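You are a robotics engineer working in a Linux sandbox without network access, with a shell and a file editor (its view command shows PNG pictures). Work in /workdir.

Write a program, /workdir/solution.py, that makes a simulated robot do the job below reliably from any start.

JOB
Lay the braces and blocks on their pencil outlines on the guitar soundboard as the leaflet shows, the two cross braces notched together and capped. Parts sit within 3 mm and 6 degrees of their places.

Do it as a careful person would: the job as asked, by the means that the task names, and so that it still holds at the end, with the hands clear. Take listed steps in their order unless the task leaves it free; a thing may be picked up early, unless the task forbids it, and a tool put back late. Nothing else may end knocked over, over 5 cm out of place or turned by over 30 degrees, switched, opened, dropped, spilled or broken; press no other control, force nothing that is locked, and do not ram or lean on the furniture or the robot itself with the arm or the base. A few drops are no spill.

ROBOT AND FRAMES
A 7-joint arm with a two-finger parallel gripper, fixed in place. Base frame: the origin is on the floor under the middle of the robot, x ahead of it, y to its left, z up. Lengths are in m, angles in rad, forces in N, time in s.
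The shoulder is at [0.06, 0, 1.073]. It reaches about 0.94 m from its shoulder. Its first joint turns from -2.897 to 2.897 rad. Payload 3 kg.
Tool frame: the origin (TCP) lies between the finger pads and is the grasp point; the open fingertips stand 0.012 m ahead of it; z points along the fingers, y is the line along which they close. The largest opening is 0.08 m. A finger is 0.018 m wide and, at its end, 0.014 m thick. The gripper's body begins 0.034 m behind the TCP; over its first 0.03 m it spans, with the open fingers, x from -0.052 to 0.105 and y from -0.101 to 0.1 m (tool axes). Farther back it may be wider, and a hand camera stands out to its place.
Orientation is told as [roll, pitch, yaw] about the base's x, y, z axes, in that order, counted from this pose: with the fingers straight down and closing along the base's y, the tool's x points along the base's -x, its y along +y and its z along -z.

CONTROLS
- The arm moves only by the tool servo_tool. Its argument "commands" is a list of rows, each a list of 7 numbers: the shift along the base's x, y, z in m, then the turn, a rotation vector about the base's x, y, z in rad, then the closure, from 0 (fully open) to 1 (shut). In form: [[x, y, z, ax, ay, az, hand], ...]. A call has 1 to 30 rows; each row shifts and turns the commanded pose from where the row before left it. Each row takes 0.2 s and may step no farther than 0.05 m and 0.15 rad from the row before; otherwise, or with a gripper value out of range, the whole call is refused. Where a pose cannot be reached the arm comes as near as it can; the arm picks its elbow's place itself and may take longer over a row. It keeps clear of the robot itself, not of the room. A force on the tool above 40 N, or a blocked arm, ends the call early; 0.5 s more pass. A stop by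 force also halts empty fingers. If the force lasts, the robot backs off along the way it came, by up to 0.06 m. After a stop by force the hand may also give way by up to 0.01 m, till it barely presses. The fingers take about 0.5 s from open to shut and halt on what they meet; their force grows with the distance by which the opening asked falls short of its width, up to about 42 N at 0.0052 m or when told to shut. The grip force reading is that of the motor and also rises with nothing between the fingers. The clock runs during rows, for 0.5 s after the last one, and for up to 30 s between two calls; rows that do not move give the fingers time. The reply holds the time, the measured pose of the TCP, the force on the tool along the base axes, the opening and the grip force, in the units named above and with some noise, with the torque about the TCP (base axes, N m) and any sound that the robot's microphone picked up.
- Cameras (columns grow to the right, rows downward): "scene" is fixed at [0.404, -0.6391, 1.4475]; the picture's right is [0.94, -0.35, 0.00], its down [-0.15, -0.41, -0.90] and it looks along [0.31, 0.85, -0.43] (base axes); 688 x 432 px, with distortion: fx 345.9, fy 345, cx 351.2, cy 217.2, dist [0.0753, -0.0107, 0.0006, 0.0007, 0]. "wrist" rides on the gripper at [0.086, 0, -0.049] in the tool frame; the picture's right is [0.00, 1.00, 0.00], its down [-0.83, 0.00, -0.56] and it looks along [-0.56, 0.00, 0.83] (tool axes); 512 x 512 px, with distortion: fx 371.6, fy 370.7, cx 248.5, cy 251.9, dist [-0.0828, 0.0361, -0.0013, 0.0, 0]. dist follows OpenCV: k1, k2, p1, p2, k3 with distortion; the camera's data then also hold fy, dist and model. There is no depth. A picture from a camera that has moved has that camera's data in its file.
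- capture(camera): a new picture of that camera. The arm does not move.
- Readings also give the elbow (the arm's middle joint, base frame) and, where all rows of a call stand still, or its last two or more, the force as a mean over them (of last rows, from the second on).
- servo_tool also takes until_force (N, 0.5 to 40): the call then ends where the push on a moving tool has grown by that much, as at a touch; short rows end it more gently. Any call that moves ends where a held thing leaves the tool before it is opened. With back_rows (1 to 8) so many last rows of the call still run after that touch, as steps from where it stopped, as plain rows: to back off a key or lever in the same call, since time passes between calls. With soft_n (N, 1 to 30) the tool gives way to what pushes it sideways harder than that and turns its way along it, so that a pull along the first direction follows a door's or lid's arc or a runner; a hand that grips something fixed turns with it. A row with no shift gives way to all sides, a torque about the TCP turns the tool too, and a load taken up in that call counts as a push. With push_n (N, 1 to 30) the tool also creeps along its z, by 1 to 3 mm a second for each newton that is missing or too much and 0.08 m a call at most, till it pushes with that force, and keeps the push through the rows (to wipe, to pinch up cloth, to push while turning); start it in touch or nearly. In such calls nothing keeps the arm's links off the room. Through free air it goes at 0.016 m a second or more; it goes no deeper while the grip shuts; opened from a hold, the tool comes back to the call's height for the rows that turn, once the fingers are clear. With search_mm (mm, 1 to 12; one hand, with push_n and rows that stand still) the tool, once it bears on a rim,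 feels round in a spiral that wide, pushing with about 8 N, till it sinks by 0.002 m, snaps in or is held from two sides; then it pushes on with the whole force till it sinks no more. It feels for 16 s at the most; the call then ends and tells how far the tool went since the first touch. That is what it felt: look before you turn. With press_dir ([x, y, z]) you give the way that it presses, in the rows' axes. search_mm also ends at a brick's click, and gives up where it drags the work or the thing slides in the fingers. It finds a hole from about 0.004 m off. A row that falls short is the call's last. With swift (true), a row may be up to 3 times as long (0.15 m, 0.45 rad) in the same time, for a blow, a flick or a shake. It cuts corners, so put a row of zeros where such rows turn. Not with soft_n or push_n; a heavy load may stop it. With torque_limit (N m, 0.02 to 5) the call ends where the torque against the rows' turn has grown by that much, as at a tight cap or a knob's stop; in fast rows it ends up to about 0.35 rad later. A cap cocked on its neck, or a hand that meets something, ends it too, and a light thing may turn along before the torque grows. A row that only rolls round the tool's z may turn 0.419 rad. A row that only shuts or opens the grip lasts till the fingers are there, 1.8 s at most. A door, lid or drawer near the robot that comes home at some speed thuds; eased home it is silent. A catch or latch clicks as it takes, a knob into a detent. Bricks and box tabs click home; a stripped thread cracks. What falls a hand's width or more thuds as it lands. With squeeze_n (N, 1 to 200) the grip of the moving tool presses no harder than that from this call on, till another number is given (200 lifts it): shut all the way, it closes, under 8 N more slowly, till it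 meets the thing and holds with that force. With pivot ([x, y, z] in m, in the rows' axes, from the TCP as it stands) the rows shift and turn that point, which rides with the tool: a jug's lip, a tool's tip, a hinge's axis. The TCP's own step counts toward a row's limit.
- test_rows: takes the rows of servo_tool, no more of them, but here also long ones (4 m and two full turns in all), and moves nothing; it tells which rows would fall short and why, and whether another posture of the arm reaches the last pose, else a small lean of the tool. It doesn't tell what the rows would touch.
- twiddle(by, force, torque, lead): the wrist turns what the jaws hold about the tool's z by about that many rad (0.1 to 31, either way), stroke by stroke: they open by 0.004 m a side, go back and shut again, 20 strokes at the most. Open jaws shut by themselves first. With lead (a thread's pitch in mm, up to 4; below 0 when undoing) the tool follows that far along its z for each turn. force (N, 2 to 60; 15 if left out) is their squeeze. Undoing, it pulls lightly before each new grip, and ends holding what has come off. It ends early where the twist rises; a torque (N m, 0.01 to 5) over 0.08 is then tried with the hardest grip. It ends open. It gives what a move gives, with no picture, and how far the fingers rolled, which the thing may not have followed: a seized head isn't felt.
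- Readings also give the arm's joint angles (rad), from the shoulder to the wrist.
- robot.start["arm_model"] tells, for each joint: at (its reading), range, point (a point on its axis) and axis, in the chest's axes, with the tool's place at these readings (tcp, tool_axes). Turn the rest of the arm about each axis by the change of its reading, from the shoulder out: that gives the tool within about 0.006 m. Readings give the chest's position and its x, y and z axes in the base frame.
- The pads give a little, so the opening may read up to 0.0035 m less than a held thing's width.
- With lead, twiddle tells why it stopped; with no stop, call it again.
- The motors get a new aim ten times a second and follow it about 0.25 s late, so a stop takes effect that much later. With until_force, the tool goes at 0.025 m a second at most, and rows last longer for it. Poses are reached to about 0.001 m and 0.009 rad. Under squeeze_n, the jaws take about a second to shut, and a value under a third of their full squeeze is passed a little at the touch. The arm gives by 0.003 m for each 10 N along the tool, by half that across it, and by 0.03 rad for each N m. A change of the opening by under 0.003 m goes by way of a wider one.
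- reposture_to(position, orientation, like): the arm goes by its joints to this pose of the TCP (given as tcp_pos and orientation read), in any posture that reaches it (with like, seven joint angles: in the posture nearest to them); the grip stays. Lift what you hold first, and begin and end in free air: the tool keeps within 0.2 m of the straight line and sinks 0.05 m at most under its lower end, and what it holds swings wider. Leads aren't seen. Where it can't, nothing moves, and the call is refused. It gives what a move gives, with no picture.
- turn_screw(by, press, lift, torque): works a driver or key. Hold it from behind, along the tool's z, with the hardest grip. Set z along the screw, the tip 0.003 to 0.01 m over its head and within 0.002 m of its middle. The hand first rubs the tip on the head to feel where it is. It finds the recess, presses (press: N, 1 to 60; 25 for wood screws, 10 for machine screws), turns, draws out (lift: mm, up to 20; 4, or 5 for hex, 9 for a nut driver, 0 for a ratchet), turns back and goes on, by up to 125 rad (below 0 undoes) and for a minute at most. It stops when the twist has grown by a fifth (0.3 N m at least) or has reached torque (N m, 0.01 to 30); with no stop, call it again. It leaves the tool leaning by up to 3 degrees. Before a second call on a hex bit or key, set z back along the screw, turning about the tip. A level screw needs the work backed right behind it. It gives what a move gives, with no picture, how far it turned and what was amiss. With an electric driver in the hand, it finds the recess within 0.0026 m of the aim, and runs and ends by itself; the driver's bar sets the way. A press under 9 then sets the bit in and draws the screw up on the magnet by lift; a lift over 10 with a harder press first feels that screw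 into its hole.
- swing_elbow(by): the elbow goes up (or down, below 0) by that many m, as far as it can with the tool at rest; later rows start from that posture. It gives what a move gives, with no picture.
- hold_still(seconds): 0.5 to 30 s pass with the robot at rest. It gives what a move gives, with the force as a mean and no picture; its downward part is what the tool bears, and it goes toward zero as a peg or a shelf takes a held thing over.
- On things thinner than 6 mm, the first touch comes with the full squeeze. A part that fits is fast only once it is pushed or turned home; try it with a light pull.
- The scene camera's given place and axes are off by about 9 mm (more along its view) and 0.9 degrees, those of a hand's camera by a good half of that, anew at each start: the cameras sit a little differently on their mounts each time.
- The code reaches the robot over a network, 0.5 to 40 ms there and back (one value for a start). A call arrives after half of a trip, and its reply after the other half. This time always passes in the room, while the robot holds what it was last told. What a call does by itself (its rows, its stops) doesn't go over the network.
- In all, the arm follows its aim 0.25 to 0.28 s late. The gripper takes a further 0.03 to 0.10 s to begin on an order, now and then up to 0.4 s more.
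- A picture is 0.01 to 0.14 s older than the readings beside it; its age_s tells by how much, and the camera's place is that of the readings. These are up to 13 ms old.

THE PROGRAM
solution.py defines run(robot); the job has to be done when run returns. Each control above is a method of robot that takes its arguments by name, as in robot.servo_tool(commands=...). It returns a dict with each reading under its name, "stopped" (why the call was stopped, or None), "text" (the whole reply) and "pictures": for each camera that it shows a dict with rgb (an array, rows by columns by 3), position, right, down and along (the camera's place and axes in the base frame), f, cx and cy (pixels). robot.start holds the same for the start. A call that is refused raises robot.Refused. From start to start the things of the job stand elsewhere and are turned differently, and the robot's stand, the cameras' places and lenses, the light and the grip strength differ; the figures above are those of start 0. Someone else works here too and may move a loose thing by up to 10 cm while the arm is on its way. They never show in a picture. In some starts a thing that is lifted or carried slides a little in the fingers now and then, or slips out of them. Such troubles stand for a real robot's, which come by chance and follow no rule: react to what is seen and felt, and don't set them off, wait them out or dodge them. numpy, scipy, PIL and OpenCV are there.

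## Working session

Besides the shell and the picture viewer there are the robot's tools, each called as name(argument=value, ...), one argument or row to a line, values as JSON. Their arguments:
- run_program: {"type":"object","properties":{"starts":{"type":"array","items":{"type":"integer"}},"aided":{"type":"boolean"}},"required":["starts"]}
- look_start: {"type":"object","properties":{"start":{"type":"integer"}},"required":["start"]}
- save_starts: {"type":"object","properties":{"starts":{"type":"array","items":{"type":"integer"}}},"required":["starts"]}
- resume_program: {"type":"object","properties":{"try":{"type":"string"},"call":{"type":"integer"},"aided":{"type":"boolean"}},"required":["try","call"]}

Start 0 reads:
t: 0.0
tcp_pos: [0.5204, -0.0559, 0.9852]
orientation: [0.0, 0.0, 0.0]
wrist_force: [0.1, 0.5, 0.7]
moment: [0.0, -0.02, -0.01]
width: 0.0801
grip_force: 0.0
joint angles: [0.208, -0.138, -0.328, 2.461, -0.061, 0.812, -0.075]
elbow: [0.0984, -0.0237, 1.3968]
chest position: [-0.0001, 0.0, 1.0731]
chest axes: [[1.0, 0.0, 0.0], [0.0, 1.0, 0.0], [0.0, 0.0, 1.0]]
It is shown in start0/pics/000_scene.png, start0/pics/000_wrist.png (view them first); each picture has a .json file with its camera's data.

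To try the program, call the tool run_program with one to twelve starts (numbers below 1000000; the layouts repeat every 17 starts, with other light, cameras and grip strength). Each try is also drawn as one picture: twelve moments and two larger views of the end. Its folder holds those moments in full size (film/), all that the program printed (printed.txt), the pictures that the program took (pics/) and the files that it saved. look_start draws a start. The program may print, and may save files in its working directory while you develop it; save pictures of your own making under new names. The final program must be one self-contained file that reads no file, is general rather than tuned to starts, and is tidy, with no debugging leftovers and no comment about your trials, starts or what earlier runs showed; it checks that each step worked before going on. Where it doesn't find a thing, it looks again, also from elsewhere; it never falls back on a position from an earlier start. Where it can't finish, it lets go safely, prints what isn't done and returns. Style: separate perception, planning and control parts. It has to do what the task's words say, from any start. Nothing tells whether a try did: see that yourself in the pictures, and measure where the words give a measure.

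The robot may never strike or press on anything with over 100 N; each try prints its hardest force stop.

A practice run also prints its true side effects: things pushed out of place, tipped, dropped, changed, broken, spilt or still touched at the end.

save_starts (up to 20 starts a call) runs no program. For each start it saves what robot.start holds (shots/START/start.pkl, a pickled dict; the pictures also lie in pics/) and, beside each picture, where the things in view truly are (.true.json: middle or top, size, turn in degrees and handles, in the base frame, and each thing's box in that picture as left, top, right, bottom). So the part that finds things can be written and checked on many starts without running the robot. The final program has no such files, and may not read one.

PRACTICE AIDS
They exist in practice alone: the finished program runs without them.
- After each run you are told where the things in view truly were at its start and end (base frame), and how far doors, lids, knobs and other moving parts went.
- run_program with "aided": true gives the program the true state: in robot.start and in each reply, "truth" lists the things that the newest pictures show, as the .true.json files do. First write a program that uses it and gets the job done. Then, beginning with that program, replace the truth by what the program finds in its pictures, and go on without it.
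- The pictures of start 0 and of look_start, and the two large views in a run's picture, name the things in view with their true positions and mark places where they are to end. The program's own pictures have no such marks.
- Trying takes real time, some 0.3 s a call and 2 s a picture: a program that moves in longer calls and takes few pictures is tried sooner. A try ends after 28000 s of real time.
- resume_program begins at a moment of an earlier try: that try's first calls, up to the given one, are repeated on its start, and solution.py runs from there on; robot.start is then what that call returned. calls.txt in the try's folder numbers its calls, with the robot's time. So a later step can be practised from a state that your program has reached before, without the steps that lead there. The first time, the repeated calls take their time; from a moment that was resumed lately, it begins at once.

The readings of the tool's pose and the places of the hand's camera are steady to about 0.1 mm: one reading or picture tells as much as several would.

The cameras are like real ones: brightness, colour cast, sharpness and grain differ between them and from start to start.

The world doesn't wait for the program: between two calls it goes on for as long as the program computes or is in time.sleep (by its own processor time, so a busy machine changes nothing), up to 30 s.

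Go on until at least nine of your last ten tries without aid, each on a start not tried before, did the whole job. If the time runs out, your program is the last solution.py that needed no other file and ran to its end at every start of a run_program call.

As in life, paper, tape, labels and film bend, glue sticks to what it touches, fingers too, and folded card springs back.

```bash
cd /workdir; ls -laR . | head -50; cat start0/pics/*.json; nproc; python3 -c "import cv2, scipy, numpy; print(cv2.__version__, scipy.__version__, numpy.__version__)"
```

```text
.:
total 16
drwxr-xr-x  4 agent agent 4096 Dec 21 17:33 .
drwxr-xr-x 22 root  root  4096 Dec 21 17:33 ..
drwxr-xr-x  2 agent agent 4096 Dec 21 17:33 pics
drwxr-xr-x  3 agent agent 4096 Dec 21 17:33 start0

./pics:
total 8
drwxr-xr-x 2 agent agent 4096 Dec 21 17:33 .
drwxr-xr-x 4 agent agent 4096 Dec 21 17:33 ..

./start0:
total 12
drwxr-xr-x 3 agent agent 4096 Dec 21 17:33 .
drwxr-xr-x 4 agent agent 4096 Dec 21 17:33 ..
drwxr-xr-x 2 agent agent 4096 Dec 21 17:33 pics

./start0/pics:
total 732
drwxr-xr-x 2 agent agent   4096 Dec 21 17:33 .
drwxr-xr-x 3 agent agent   4096 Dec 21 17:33 ..
-rw-r--r-- 1 agent agent    273 Jan  1  1970 000_scene.json
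-rw-r--r-- 1 agent agent 398830 Jan  1  1970 000_scene.png
-rw-r--r-- 1 agent agent    272 Jan  1  1970 000_wrist.json
-rw-r--r-- 1 agent agent 328303 Jan  1  1970 000_wrist.png
{"position": [0.404, -0.6391, 1.4475], "right": [0.9378, -0.3471, 0.0], "down": [-0.15, -0.4053, -0.9018], "along": [0.313, 0.8457, -0.4322], "f": 345.9, "cx": 351.2, "cy": 217.2, "fy": 345.0, "dist": [0.0753, -0.0107, 0.0006, 0.0007, 0], "model": "radial", "age_s": 0.086}{"position": [0.4327, -0.0559, 1.0335], "right": [0.0006, 1.0, -0.0003], "down": [0.8264, -0.0003, 0.563], "along": [0.563, -0.0006, -0.8264], "f": 371.6, "cx": 248.5, "cy": 251.9, "fy": 370.7, "dist": [-0.0828, 0.0361, -0.0013, 0.0, 0], "model": "radial", "age_s": 0.033}2
4.12.0 1.16.1 2.3.5
```

View /workdir/start0/pics/000_scene.png

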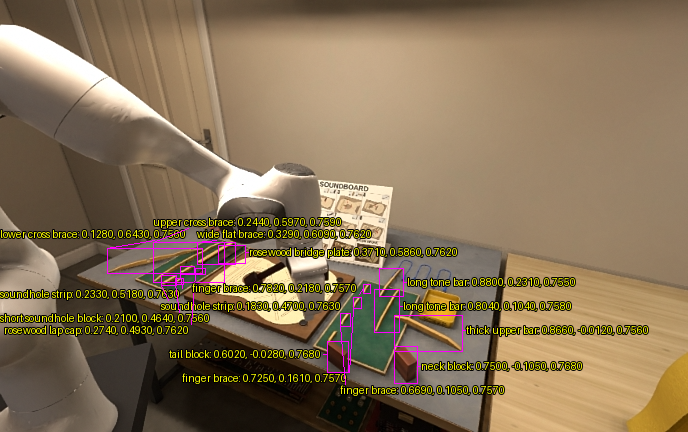

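View /workdir/start0/pics/000_wrist.png

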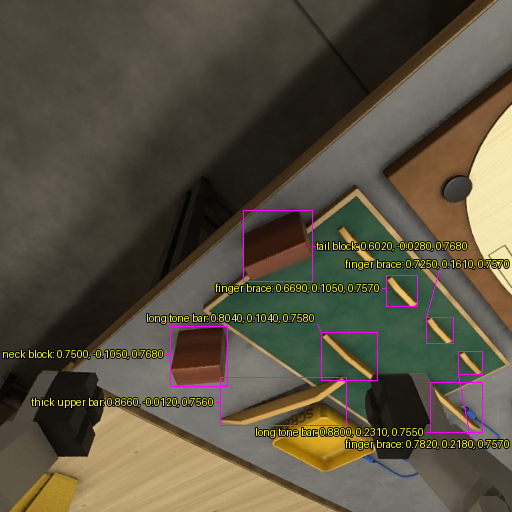

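save_starts(
  starts=[0,1,2,3,4,5,6,7,8,9,10,11,12,13,14,15,16],
)

```text
shots/0: start.pkl, pics/000_scene.true.json, pics/000_wrist.true.json
shots/1: start.pkl, pics/000_scene.true.json, pics/000_wrist.true.json
shots/2: start.pkl, pics/000_scene.true.json, pics/000_wrist.true.json
shots/3: start.pkl, pics/000_scene.true.json, pics/000_wrist.true.json
shots/4: start.pkl, pics/000_scene.true.json, pics/000_wrist.true.json
shots/5: start.pkl, pics/000_scene.true.json, pics/000_wrist.true.json
shots/6: start.pkl, pics/000_scene.true.json, pics/000_wrist.true.json
shots/7: start.pkl, pics/000_scene.true.json, pics/000_wrist.true.json
shots/8: start.pkl, pics/000_scene.true.json, pics/000_wrist.true.json
shots/9: start.pkl, pics/000_scene.true.json, pics/000_wrist.true.json
shots/10: start.pkl, pics/000_scene.true.json, pics/000_wrist.true.json
shots/11: start.pkl, pics/000_scene.true.json, pics/000_wrist.true.json
shots/12: start.pkl, pics/000_scene.true.json, pics/000_wrist.true.json
shots/13: start.pkl, pics/000_scene.true.json, pics/000_wrist.true.json
shots/14: start.pkl, pics/000_scene.true.json, pics/000_wrist.true.json
shots/15: start.pkl, pics/000_scene.true.json, pics/000_wrist.true.json
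shots/16: start.pkl, pics/000_scene.true.json, pics/000_wrist.true.json
```

look_start(
  start=1,
)

```text
t: 0.0
tcp_pos: [0.4344, 0.2164, 1.0793]
orientation: [0.0, 0.0, 0.0]
wrist_force: [0.6, 0.7, 0.9]
moment: [0.03, 0.03, 0.01]
width: 0.0801
grip_force: 0.1
joint angles: [0.494, -0.354, 0.028, 2.426, 0.012, 1.07, 0.515]
elbow: [0.0288, -0.0132, 1.3987]
chest position: [0.0, 0.0001, 1.0731]
chest axes: [[1.0, 0.0, 0.0], [0.0, 1.0, 0.0], [0.0, 0.0, 1.0]]
pictures: runs/002_start1/pics/000_scene.png, runs/002_start1/pics/000_wrist.png
```

```bash
cd /workdir; cat shots/0/pics/000_scene.true.json; echo; cat shots/0/pics/000_wrist.true.json; python3 -c "
import pickle
d=pickle.load(open('shots/0/start.pkl','rb'))
for k,v in d.items():
    if k=='pictures':
        for c,p in v.items(): print(c,{a:(b if a!='rgb' else b.shape) for a,b in p.items()})
    else: print(k,v)
"; ls shots/0/pics
```

```text
{"time_s": 0.0, "things": [{"name": "rosewood bridge plate", "centre": [0.371, 0.586, 0.762], "size": [0.032, 0.138, 0.004], "yaw": -46.0, "tilt": 0, "foot_top_z": [0.76, 0.764], "box": [218, 245, 245, 263]}, {"name": "wide flat brace", "centre": [0.329, 0.609, 0.762], "size": [0.168, 0.016, 0.005], "yaw": 44.0, "tilt": 0, "foot_top_z": [0.76, 0.765], "box": [197, 242, 235, 264]}, {"name": "soundhole strip", "centre": [0.233, 0.518, 0.763], "size": [0.046, 0.01, 0.006], "yaw": 44.0, "tilt": 0, "foot_top_z": [0.76, 0.766], "box": [180, 266, 194, 274]}, {"name": "soundhole strip", "centre": [0.183, 0.47, 0.763], "size": [0.046, 0.01, 0.006], "yaw": 44.0, "tilt": 0, "foot_top_z": [0.76, 0.766], "box": [161, 275, 176, 285]}, {"name": "short soundhole block", "centre": [0.21, 0.464, 0.756], "size": [0.024, 0.007, 0.009], "yaw": 50.0, "tilt": 0, "foot_top_z": [0.752, 0.761], "box":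 [175, 278, 183, 284]}, {"name": "lower cross brace", "centre": [0.128, 0.643, 0.756], "size": [0.3, 0.007, 0.015], "yaw": 6.0, "tilt": 5, "foot_top_z": [0.74, 0.772], "box": [107, 248, 202, 273]}, {"name": "upper cross brace", "centre": [0.244, 0.597, 0.759], "size": [0.3, 0.007, 0.015], "yaw": 44.0, "tilt": 0, "foot_top_z": [0.752, 0.767], "box": [153, 242, 224, 282]}, {"name": "rosewood lap cap", "centre": [0.274, 0.493, 0.762], "size": [0.036, 0.007, 0.005], "yaw": 44.0, "tilt": 0, "foot_top_z": [0.76, 0.765], "box": [195, 268, 205, 274]}, {"name": "thick upper bar", "centre": [0.866, -0.012, 0.756], "size": [0.194, 0.01, 0.016], "yaw": 127.0, "tilt": 5, "foot_top_z": [0.74, 0.771], "box": [394, 315, 462, 351]}, {"name": "long tone bar", "centre": [0.804, 0.104, 0.758], "size": [0.204, 0.006, 0.012], "yaw": 45.0, "tilt": 0, "foot_top_z": [0.752, 0.764], "box": [374, 289, 399, 332]}, {"name": "long tone bar", "centre": [0.88, 0.231, 0.755], "size": [0.204, 0.006, 0.012], "yaw": -138.0, "tilt": 5, "foot_top_z": [0.74, 0.77], "box": [379, 268, 403, 296]}, {"name": "neck block", "centre": [0.75, -0.105, 0.768], "size": [0.028, 0.052, 0.056], "yaw": -172.0, "tilt": 0, "foot_top_z": [0.74, 0.796], "box": [394, 346, 417, 383]}, {"name": "tail block", "centre": [0.602, -0.028, 0.768], "size": [0.016, 0.056, 0.056], "yaw": 28.0, "tilt": 0, "foot_top_z": [0.74, 0.796], "box": [327, 341, 348, 372]}, {"name": "finger brace", "centre": [0.782, 0.218, 0.757], "size": [0.05, 0.006, 0.01], "yaw": 45.0, "tilt": 0, "foot_top_z": [0.752, 0.762], "box": [363, 284, 370, 293]}, {"name": "finger brace", "centre": [0.725, 0.161, 0.757], "size": [0.05, 0.006, 0.01], "yaw": 45.0, "tilt": 0, "foot_top_z": [0.752, 0.762], "box": [353, 297, 361, 308]}, {"name": "finger brace", "centre": [0.669,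 0.105, 0.757], "size": [0.05, 0.006, 0.01], "yaw": 45.0, "tilt": 0, "foot_top_z": [0.752, 0.762], "box": [340, 313, 350, 326]}]}
{"time_s": 0.0, "things": [{"name": "rosewood bridge plate", "centre": [0.371, 0.586, 0.762], "size": [0.032, 0.138, 0.004], "yaw": -46.0, "tilt": 0, "foot_top_z": [0.76, 0.764]}, {"name": "wide flat brace", "centre": [0.329, 0.609, 0.762], "size": [0.168, 0.016, 0.005], "yaw": 44.0, "tilt": 0, "foot_top_z": [0.76, 0.765]}, {"name": "soundhole strip", "centre": [0.233, 0.518, 0.763], "size": [0.046, 0.01, 0.006], "yaw": 44.0, "tilt": 0, "foot_top_z": [0.76, 0.766]}, {"name": "soundhole strip", "centre": [0.183, 0.47, 0.763], "size": [0.046, 0.01, 0.006], "yaw": 44.0, "tilt": 0, "foot_top_z": [0.76, 0.766]}, {"name": "short soundhole block", "centre": [0.21, 0.464, 0.756], "size": [0.024, 0.007, 0.009], "yaw": 50.0, "tilt": 0, "foot_top_z": [0.752, 0.761]}, {"name": "lower cross brace", "centre": [0.128, 0.643, 0.756], "size": [0.3, 0.007, 0.015], "yaw": 6.0, "tilt": 5, "foot_top_z": [0.74, 0.772]}, {"name": "upper cross brace", "centre": [0.244, 0.597, 0.759], "size": [0.3, 0.007, 0.015], "yaw": 44.0, "tilt": 0, "foot_top_z": [0.752, 0.767]}, {"name": "rosewood lap cap", "centre": [0.274, 0.493, 0.762], "size": [0.036, 0.007, 0.005], "yaw": 44.0, "tilt": 0, "foot_top_z": [0.76, 0.765]}, {"name": "thick upper bar", "centre": [0.866, -0.012, 0.756], "size": [0.194, 0.01, 0.016], "yaw": 127.0, "tilt": 5, "foot_top_z": [0.74, 0.771], "box": [220, 377, 346, 425]}, {"name": "long tone bar", "centre": [0.804, 0.104, 0.758], "size": [0.204, 0.006, 0.012], "yaw": 45.0, "tilt": 0, "foot_top_z": [0.752, 0.764], "box": [321, 332, 377, 380]}, {"name": "long tone bar", "centre": [0.88, 0.231, 0.755], "size": [0.204, 0.006, 0.012], "yaw": -138.0, "tilt": 5,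 "foot_top_z": [0.74, 0.77], "box": [430, 382, 482, 432]}, {"name": "neck block", "centre": [0.75, -0.105, 0.768], "size": [0.028, 0.052, 0.056], "yaw": -172.0, "tilt": 0, "foot_top_z": [0.74, 0.796], "box": [170, 326, 227, 386]}, {"name": "tail block", "centre": [0.602, -0.028, 0.768], "size": [0.016, 0.056, 0.056], "yaw": 28.0, "tilt": 0, "foot_top_z": [0.74, 0.796], "box": [243, 210, 312, 281]}, {"name": "finger brace", "centre": [0.782, 0.218, 0.757], "size": [0.05, 0.006, 0.01], "yaw": 45.0, "tilt": 0, "foot_top_z": [0.752, 0.762], "box": [458, 351, 482, 374]}, {"name": "finger brace", "centre": [0.725, 0.161, 0.757], "size": [0.05, 0.006, 0.01], "yaw": 45.0, "tilt": 0, "foot_top_z": [0.752, 0.762], "box": [426, 317, 453, 343]}, {"name": "finger brace", "centre": [0.669, 0.105, 0.757], "size": [0.05, 0.006, 0.01], "yaw": 45.0, "tilt": 0, "foot_top_z": [0.752, 0.762], "box": [386, 275, 417, 306]}]}stopped None
text t: 0.0
tcp_pos: [0.5204, -0.0559, 0.9852]
orientation: [0.0, 0.0, 0.0]
wrist_force: [0.1, 0.5, 0.7]
moment: [0.0, -0.02, -0.01]
width: 0.0801
grip_force: 0.0
joint angles: [0.208, -0.138, -0.328, 2.461, -0.061, 0.812, -0.075]
elbow: [0.0984, -0.0237, 1.3968]
chest position: [-0.0001, 0.0, 1.0731]
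chest axes: [[1.0, 0.0, 0.0], [0.0, 1.0, 0.0], [0.0, 0.0, 1.0]]
t 0.0
tcp_pos [0.5204, -0.0559, 0.9852]
orientation [0.0, 0.0, 0.0]
wrist_force [0.1, 0.5, 0.7]
moment [0.0, -0.02, -0.01]
width 0.0801
grip_force 0.0
joint angles [0.208, -0.138, -0.328, 2.461, -0.061, 0.812, -0.075]
elbow [0.0984, -0.0237, 1.3968]
chest position [-0.0001, 0.0, 1.0731]
chest axes [[1.0, 0.0, 0.0], [0.0, 1.0, 0.0], [0.0, 0.0, 1.0]]
scene {'position': array([ 0.404 , -0.6391,  1.4475]), 'right': array([ 0.9378, -0.3471,  0.    ]), 'down': array([-0.15  , -0.4053, -0.9018]), 'along': array([ 0.313 ,  0.8457, -0.4322]), 'f': 345.9, 'cx': 351.2, 'cy': 217.2, 'fy': 345.0, 'dist': array([ 0.0753, -0.0107,  0.0006,  0.0007,  0.    ]), 'model': 'radial', 'age_s': 0.086, 'rgb': (432, 688, 3)}
wrist {'position': array([ 0.4327, -0.0559,  1.0335]), 'right': array([ 6.e-04,  1.e+00, -3.e-04]), 'down': array([ 8.264e-01, -3.000e-04,  5.630e-01]), 'along': array([ 5.630e-01, -6.000e-04, -8.264e-01]), 'f': 371.6, 'cx': 248.5, 'cy': 251.9, 'fy': 370.7, 'dist': array([-0.0828,  0.0361, -0.0013,  0.    ,  0.    ]), 'model': 'radial', 'age_s': 0.033, 'rgb': (512, 512, 3)}
arm_model {'at': [0.20769, -0.13806, -0.32812, 2.46126, -0.06109, 0.81193, -0.0754], 'range': [[-2.86234, 2.86234], [-1.72788, 1.72788], [-2.86234, 2.86234], [0.10472, 3.03687], [-2.86234, 2.86234], [-0.57596, 3.12414], [-3.64774, 2.07694]], 'point': [[0.06, 0.0, 0.0], [0.06, 0.0, 0.0], [0.0175, -0.009, 0.313], [0.0986, -0.019, 0.3237], [0.4326, -0.0493, 0.1193], [0.4326, -0.0493, 0.1193], [0.5204, -0.0559, 0.0123]], 'axis': [[0.0, 0.0, 1.0], [-0.2062, 0.9785, 0.0], [-0.1346, -0.0284, 0.9905], [0.117, 0.9921, 0.0443], [0.7236, -0.0546, -0.688], [0.0752, 0.9972, 0.0], [0.0002, 0.0, -1.0]], 'slides': [False, False, False, False, False, False, False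], 'tcp': [0.5204, -0.0559, -0.0877], 'tool_axes': [[-1.0, -0.0001, -0.0002], [-0.0001, 1.0, 0.0], [0.0002, 0.0, -1.0]]}
000_scene.json
000_scene.png
000_scene.true.json
000_wrist.json
000_wrist.png
000_wrist.true.json
```

View /workdir/runs/002_start1/pics/000_scene.png

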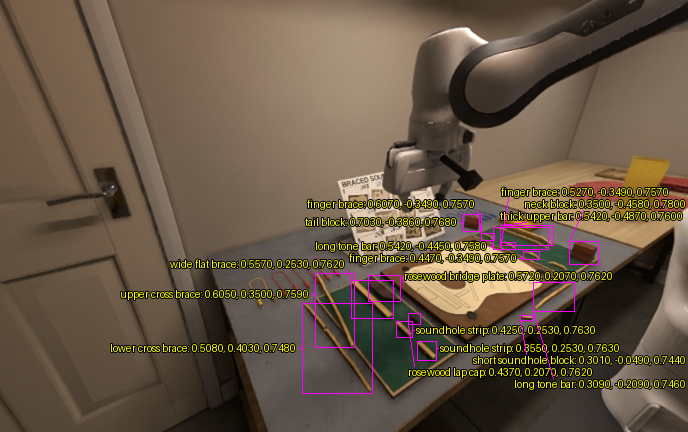

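View /workdir/runs/002_start1/pics/000_wrist.png

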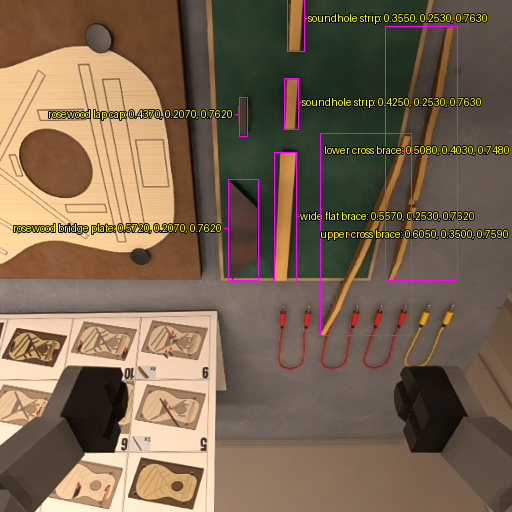

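```bash
cd /workdir; mkdir -p v; cat > tab.py <<'E'
import json,pickle,numpy as np,cv2
S=[];W=[]
for s in range(17):
    d=pickle.load(open(f'shots/{s}/start.pkl','rb'))
    t=json.load(open(f'shots/{s}/pics/000_scene.true.json'))['things']
    print('==',s,d['tcp_pos'],d['orientation'],d['chest position'],d['pictures']['scene']['position'],d['pictures']['scene']['rgb'].shape,d['pictures']['wrist']['rgb'].shape, d['pictures']['wrist']['f'],d['pictures']['wrist']['position']-d['tcp_pos'],d['pictures']['wrist']['along'])
    for x in t: print('   %-24s'%x['name'],x['centre'],x['size'],x['yaw'],x['tilt'],x['foot_top_z'])
    a=d['pictures']['scene']['rgb'].copy();cv2.putText(a,str(s),(5,25),0,1,(255,255,0),2);S.append(cv2.resize(a,(688,432)))
    a=d['pictures']['wrist']['rgb'].copy();cv2.putText(a,str(s),(5,25),0,1,(255,255,0),2);W.append(cv2.resize(a,(512,512)))
S.append(S[0]*0);W.append(W[0]*0)
for k in range(3):
    cv2.imwrite(f'v/s{k}.png',np.vstack([np.hstack(S[6*k+2*i:6*k+2*i+2]) for i in range(3)])[...,::-1])
    cv2.imwrite(f'v/w{k}.png',np.vstack([np.hstack(W[6*k+3*i:6*k+3*i+3]) for i in range(2)])[...,::-1])
E
python3 tab.py > tab.txt; grep == tab.txt; sed -n 18,90p tab.txt
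```

```text
== 0 [0.5204, -0.0559, 0.9852] [0.0, 0.0, 0.0] [-0.0001, 0.0, 1.0731] [ 0.404  -0.6391  1.4475] (432, 688, 3) (512, 512, 3) 371.6 [-0.0877  0.      0.0483] [ 5.630e-01 -6.000e-04 -8.264e-01]
== 1 [0.4344, 0.2164, 1.0793] [0.0, 0.0, 0.0] [0.0, 0.0001, 1.0731] [0.0598 0.6437 1.2879] (432, 688, 3) (512, 512, 3) 371.6 [-0.0873  0.0007  0.0485] [ 0.562  -0.0009 -0.8272]
== 2 [0.4076, 0.0185, 1.0866] [0.0, 0.0, 0.0] [0.0002, -0.0002, 1.0729] [0.3966 0.4962 1.4413] (432, 688, 3) (512, 512, 3) 371.6 [-8.70e-02  1.00e-04  4.82e-02] [ 5.612e-01  6.000e-04 -8.277e-01]
== 3 [0.2919, 0.4455, 0.9955] [0.0, 0.0, 0.0] [0.0002, 0.0001, 1.073] [0.398  0.6466 1.2809] (432, 688, 3) (512, 512, 3) 371.6 [-0.0873 -0.0011  0.0484] [ 5.632e-01 -3.000e-04 -8.263e-01]
== 4 [0.4103, 0.0513, 1.0233] [0.0, 0.0, 0.0] [0.0, 0.0001, 1.0731] [0.0582 0.6435 1.2856] (432, 688, 3) (512, 512, 3) 371.6 [-0.0849 -0.0006  0.0484] [ 5.617e-01  4.000e-04 -8.274e-01]
== 5 [0.4496, 0.0925, 1.0745] [0.0, 0.0, 0.0] [-0.0, -0.0, 1.0728] [ 0.2197 -0.6424  1.4427] (432, 688, 3) (512, 512, 3) 371.6 [-0.0849  0.0004  0.0483] [ 5.626e-01  5.000e-04 -8.267e-01]
== 6 [0.4625, 0.1846, 0.9936] [0.0, 0.0, 0.0] [-0.0, -0.0003, 1.073] [ 0.3973 -0.6432  1.4426] (432, 688, 3) (512, 512, 3) 371.6 [-0.0861 -0.0019  0.0483] [ 0.5636  0.0021 -0.826 ]
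== 7 [0.3895, 0.4021, 1.0616] [0.0, 0.0, 0.0] [0.0, -0.0, 1.073] [ 0.4044 -0.4917  1.4442] (432, 688, 3) (512, 512, 3) 371.6 [-0.0849 -0.0007  0.0483] [ 5.629e-01 -1.000e-04 -8.266e-01]
== 8 [0.5201, -0.0904, 1.0842] [0.0, 0.0, 0.0] [0.0, 0.0, 1.0729] [ 0.2248 -0.4916  1.2847] (432, 688, 3) (512, 512, 3) 371.6 [-0.0857 -0.0016  0.0485] [ 5.618e-01  6.000e-04 -8.273e-01]
== 9 [0.1276, 0.38, 1.0539] [0.0, 0.002, 0.0] [0.0003, 0.0001, 1.0733] [0.2198 0.645  1.4412] (432, 688, 3) (512, 512, 3) 371.6 [-0.0848 -0.0005  0.0487] [ 0.5591  0.0016 -0.8291]
== 10 [0.4691, 0.0822, 1.045] [0.0, 0.0, 0.0] [-0.0001, -0.0, 1.0729] [ 0.0588 -0.6473  1.4442] (432, 688, 3) (512, 512, 3) 371.6 [-0.0872  0.0012  0.0482] [ 0.5629 -0.0009 -0.8266]
== 11 [0.4212, 0.244, 1.0373] [0.0, 0.0, 0.0] [-0.0001, 0.0001, 1.0729] [0.3979 0.6444 1.2817] (432, 688, 3) (512, 512, 3) 371.6 [-0.0843  0.0006  0.0484] [ 5.634e-01  6.000e-04 -8.262e-01]
== 12 [0.417, -0.2478, 1.0143] [0.0, 0.0, 0.0] [-0.0, 0.0, 1.0729] [0.0573 0.6438 1.2845] (432, 688, 3) (512, 512, 3) 371.6 [-0.0871 -0.0012  0.0482] [ 5.623e-01  5.000e-04 -8.270e-01]
== 13 [0.5181, 0.178, 1.0124] [0.0, 0.0, 0.0] [0.0001, 0.0001, 1.073] [ 0.4046 -0.6403  1.286 ] (432, 688, 3) (512, 512, 3) 371.6 [-0.0853 -0.0016  0.0483] [ 5.615e-01 -1.000e-04 -8.275e-01]
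== 14 [0.4815, 0.1858, 1.0585] [0.0, 0.0, 0.0] [-0.0001, -0.0001, 1.0731] [ 0.4054 -0.6387  1.2903] (432, 688, 3) (512, 512, 3) 371.6 [-0.0871 -0.0006  0.0484] [ 5.622e-01 -6.000e-04 -8.270e-01]
== 15 [0.4564, 0.1991, 1.0199] [0.0, 0.0, 0.0] [-0.0001, -0.0001, 1.073] [ 0.4032 -0.6386  1.4481] (432, 688, 3) (512, 512, 3) 371.6 [-0.0864  0.0013  0.0484] [ 0.5625 -0.0019 -0.8268]
== 16 [0.4392, 0.2058, 1.0519] [0.0, 0.0, 0.0] [-0.0003, -0.0004, 1.0732] [ 0.0586 -0.6448  1.445 ] (432, 688, 3) (512, 512, 3) 371.6 [-0.087  -0.0003  0.0486] [ 0.5622  0.0011 -0.827 ]
== 1 [0.4344, 0.2164, 1.0793] [0.0, 0.0, 0.0] [0.0, 0.0001, 1.0731] [0.0598 0.6437 1.2879] (432, 688, 3) (512, 512, 3) 371.6 [-0.0873  0.0007  0.0485] [ 0.562  -0.0009 -0.8272]
   rosewood bridge plate    [0.572, 0.207, 0.762] [0.032, 0.138, 0.004] -90.0 0 [0.76, 0.764]
   wide flat brace          [0.557, 0.253, 0.762] [0.168, 0.016, 0.005] 0.0 0 [0.76, 0.765]
   soundhole strip          [0.425, 0.253, 0.763] [0.046, 0.01, 0.006] 0.0 0 [0.76, 0.766]
   soundhole strip          [0.355, 0.253, 0.763] [0.046, 0.01, 0.006] 0.0 0 [0.76, 0.766]
   short soundhole block    [0.301, -0.049, 0.744] [0.024, 0.007, 0.009] -129.0 0 [0.74, 0.749]
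   lower cross brace        [0.508, 0.403, 0.748] [0.3, 0.007, 0.015] -179.0 0 [0.74, 0.755]
   upper cross brace        [0.605, 0.35, 0.759] [0.3, 0.007, 0.015] -11.0 0 [0.752, 0.767]
   rosewood lap cap         [0.437, 0.207, 0.762] [0.036, 0.007, 0.005] 0.0 0 [0.76, 0.765]
   thick upper bar          [0.542, -0.487, 0.76] [0.194, 0.01, 0.016] 0.0 0 [0.752, 0.768]
   long tone bar            [0.542, -0.445, 0.758] [0.204, 0.006, 0.012] 0.0 0 [0.752, 0.764]
   long tone bar            [0.309, -0.209, 0.746] [0.204, 0.006, 0.012] 90.0 0 [0.74, 0.752]
   neck block               [0.35, -0.458, 0.78] [0.028, 0.052, 0.056] 89.0 0 [0.752, 0.808]
   tail block               [0.703, -0.386, 0.768] [0.016, 0.056, 0.056] -65.0 0 [0.74, 0.796]
   finger brace             [0.607, -0.349, 0.757] [0.05, 0.006, 0.01] 0.0 0 [0.752, 0.762]
   finger brace             [0.527, -0.349, 0.757] [0.05, 0.006, 0.01] 0.0 0 [0.752, 0.762]
   finger brace             [0.447, -0.349, 0.757] [0.05, 0.006, 0.01] 0.0 0 [0.752, 0.762]
== 2 [0.4076, 0.0185, 1.0866] [0.0, 0.0, 0.0] [0.0002, -0.0002, 1.0729] [0.3966 0.4962 1.4413] (432, 688, 3) (512, 512, 3) 371.6 [-8.70e-02  1.00e-04  4.82e-02] [ 5.612e-01  6.000e-04 -8.277e-01]
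   rosewood bridge plate    [0.333, 0.623, 0.762] [0.032, 0.138, 0.004] -45.0 0 [0.76, 0.764]
   wide flat brace          [0.29, 0.645, 0.762] [0.168, 0.016, 0.005] 45.0 0 [0.76, 0.765]
   soundhole strip          [0.196, 0.553, 0.763] [0.046, 0.01, 0.006] 45.0 0 [0.76, 0.766]
   soundhole strip          [0.146, 0.504, 0.763] [0.046, 0.01, 0.006] 45.0 0 [0.76, 0.766]
   short soundhole block    [0.216, 0.658, 0.756] [0.024, 0.007, 0.009] -74.0 0 [0.752, 0.761]
   lower cross brace        [0.174, 0.663, 0.759] [0.3, 0.007, 0.015] 45.0 0 [0.752, 0.767]
   upper cross brace        [0.2, 0.749, 0.747] [0.3, 0.007, 0.015] -137.0 0 [0.74, 0.755]
   rosewood lap cap         [0.237, 0.528, 0.762] [0.036, 0.007, 0.005] 45.0 0 [0.76, 0.765]
   thick upper bar          [0.798, 0.11, 0.76] [0.194, 0.01, 0.016] 45.0 0 [0.752, 0.768]
   long tone bar            [0.769, 0.139, 0.758] [0.204, 0.006, 0.012] 45.0 0 [0.752, 0.764]
   long tone bar            [0.739, 0.169, 0.758] [0.204, 0.006, 0.012] 45.0 0 [0.752, 0.764]
   neck block               [0.699, 0.0, 0.78] [0.028, 0.052, 0.056] -166.0 0 [0.752, 0.808]
   tail block               [0.647, 0.062, 0.78] [0.016, 0.056, 0.056] -87.0 0 [0.752, 0.808]
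   finger brace             [0.747, 0.253, 0.757] [0.05, 0.006, 0.01] 45.0 0 [0.752, 0.762]
   finger brace             [0.69, 0.197, 0.757] [0.05, 0.006, 0.01] 45.0 0 [0.752, 0.762]
   finger brace             [0.634, 0.14, 0.757] [0.05, 0.006, 0.01] 45.0 0 [0.752, 0.762]
== 3 [0.2919, 0.4455, 0.9955] [0.0, 0.0, 0.0] [0.0002, 0.0001, 1.073] [0.398  0.6466 1.2809] (432, 688, 3) (512, 512, 3) 371.6 [-0.0873 -0.0011  0.0484] [ 5.632e-01 -3.000e-04 -8.263e-01]
   rosewood bridge plate    [0.258, 0.622, 0.762] [0.032, 0.138, 0.004] -45.0 0 [0.76, 0.764]
   wide flat brace          [0.215, 0.643, 0.762] [0.168, 0.016, 0.005] 45.0 0 [0.76, 0.765]
   soundhole strip          [0.122, 0.55, 0.763] [0.046, 0.01, 0.006] 45.0 0 [0.76, 0.766]
   soundhole strip          [0.072, 0.501, 0.763] [0.046, 0.01, 0.006] 45.0 0 [0.76, 0.766]
   short soundhole block    [0.088, 0.448, 0.756] [0.024, 0.007, 0.009] 3.0 0 [0.752, 0.761]
   lower cross brace        [0.101, 0.686, 0.759] [0.3, 0.007, 0.015] 44.0 0 [0.752, 0.767]
   upper cross brace        [0.024, 0.689, 0.747] [0.3, 0.007, 0.015] 49.0 0 [0.74, 0.755]
   rosewood lap cap         [0.163, 0.526, 0.762] [0.036, 0.007, 0.005] 45.0 0 [0.76, 0.765]
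   thick upper bar          [0.802, 0.168, 0.76] [0.194, 0.01, 0.016] -128.0 0 [0.752, 0.768]
   long tone bar            [0.631, 0.03, 0.758] [0.204, 0.006, 0.012] -46.0 0 [0.752, 0.764]
   long tone bar            [0.668, 0.169, 0.758] [0.204, 0.006, 0.012] 45.0 0 [0.752, 0.764]
   neck block               [0.685, 0.08, 0.78] [0.028, 0.052, 0.056] 9.0 0 [0.752, 0.808]
   tail block               [0.54, 0.016, 0.78] [0.016, 0.056, 0.056] 11.0 0 [0.752, 0.808]
   finger brace             [0.676, 0.253, 0.757] [0.05, 0.006, 0.01] 45.0 0 [0.752, 0.762]
   finger brace             [0.619, 0.197, 0.757] [0.05, 0.006, 0.01] 45.0 0 [0.752, 0.762]
   finger brace             [0.563, 0.14, 0.757] [0.05, 0.006, 0.01] 45.0 0 [0.752, 0.762]
== 4 [0.4103, 0.0513, 1.0233] [0.0, 0.0, 0.0] [0.0, 0.0001, 1.0731] [0.0582 0.6435 1.2856] (432, 688, 3) (512, 512, 3) 371.6 [-0.0849 -0.0006  0.0484] [ 5.617e-01  4.000e-04 -8.274e-01]
   rosewood bridge plate    [0.632, 0.362, 0.762] [0.032, 0.138, 0.004] -88.0 0 [0.76, 0.764]
   wide flat brace          [0.616, 0.407, 0.762] [0.168, 0.016, 0.005] 2.0 0 [0.76, 0.765]
   soundhole strip          [0.484, 0.402, 0.763] [0.046, 0.01, 0.006] 2.0 0 [0.76, 0.766]
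   soundhole strip          [0.414, 0.399, 0.763] [0.046, 0.01, 0.006] 2.0 0 [0.76, 0.766]
   short soundhole block    [0.388, 0.538, 0.744] [0.024, 0.007, 0.009] -178.0 180 [0.74, 0.749]
   lower cross brace        [0.509, 0.475, 0.76] [0.3, 0.007, 0.015] -5.0 0 [0.752, 0.767]
   upper cross brace        [0.518, 0.574, 0.747] [0.3, 0.007, 0.015] -177.0 0 [0.74, 0.755]
   rosewood lap cap         [0.498, 0.356, 0.762] [0.036, 0.007, 0.005] 2.0 0 [0.76, 0.765]
   thick upper bar          [0.592, -0.337, 0.76] [0.194, 0.01, 0.016] 0.0 0 [0.752, 0.768]
   long tone bar            [0.592, -0.295, 0.758] [0.204, 0.006, 0.012] 0.0 0 [0.752, 0.764]
   long tone bar            [0.592, -0.253, 0.758] [0.204, 0.006, 0.012] 0.0 0 [0.752, 0.764]
   neck block               [0.396, -0.303, 0.78] [0.028, 0.052, 0.056] 61.0 0 [0.752, 0.808]
   tail block               [0.74, -0.229, 0.768] [0.016, 0.056, 0.056] -90.0 0 [0.74, 0.796]
   finger brace             [0.657, -0.199, 0.757] [0.05, 0.006, 0.01] 0.0 0 [0.752, 0.762]
   finger brace             [0.577, -0.199, 0.757] [0.05, 0.006, 0.01] 0.0 0 [0.752, 0.762]
   finger brace             [0.497, -0.199, 0.757] [0.05, 0.006, 0.01] 0.0 0 [0.752, 0.762]
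== 5 [0.4496, 0.0925, 1.0745] [0.0, 0.0, 0.0] [-0.0, -0.0, 1.0728] [ 0.2197 -0.6424  1.4427] (432, 688, 3) (512, 512, 3) 371.6 [-0.0849  0.0004  0.0483] [ 5.626e-01  5.000e-04 -8.267e-01]
   rosewood bridge plate    [0.522, 0.207, 0.762] [0.032, 0.138, 0.004] -90.0 0 [0.76, 0.764]
   wide flat brace          [0.507, 0.253, 0.762] [0.168, 0.016, 0.005] 0.0 0 [0.76, 0.765]
   soundhole strip          [0.375, 0.253, 0.763] [0.046, 0.01, 0.006] 0.0 0 [0.76, 0.766]
   soundhole strip          [0.305, 0.253, 0.763] [0.046, 0.01, 0.006] 0.0 0 [0.76, 0.766]
```

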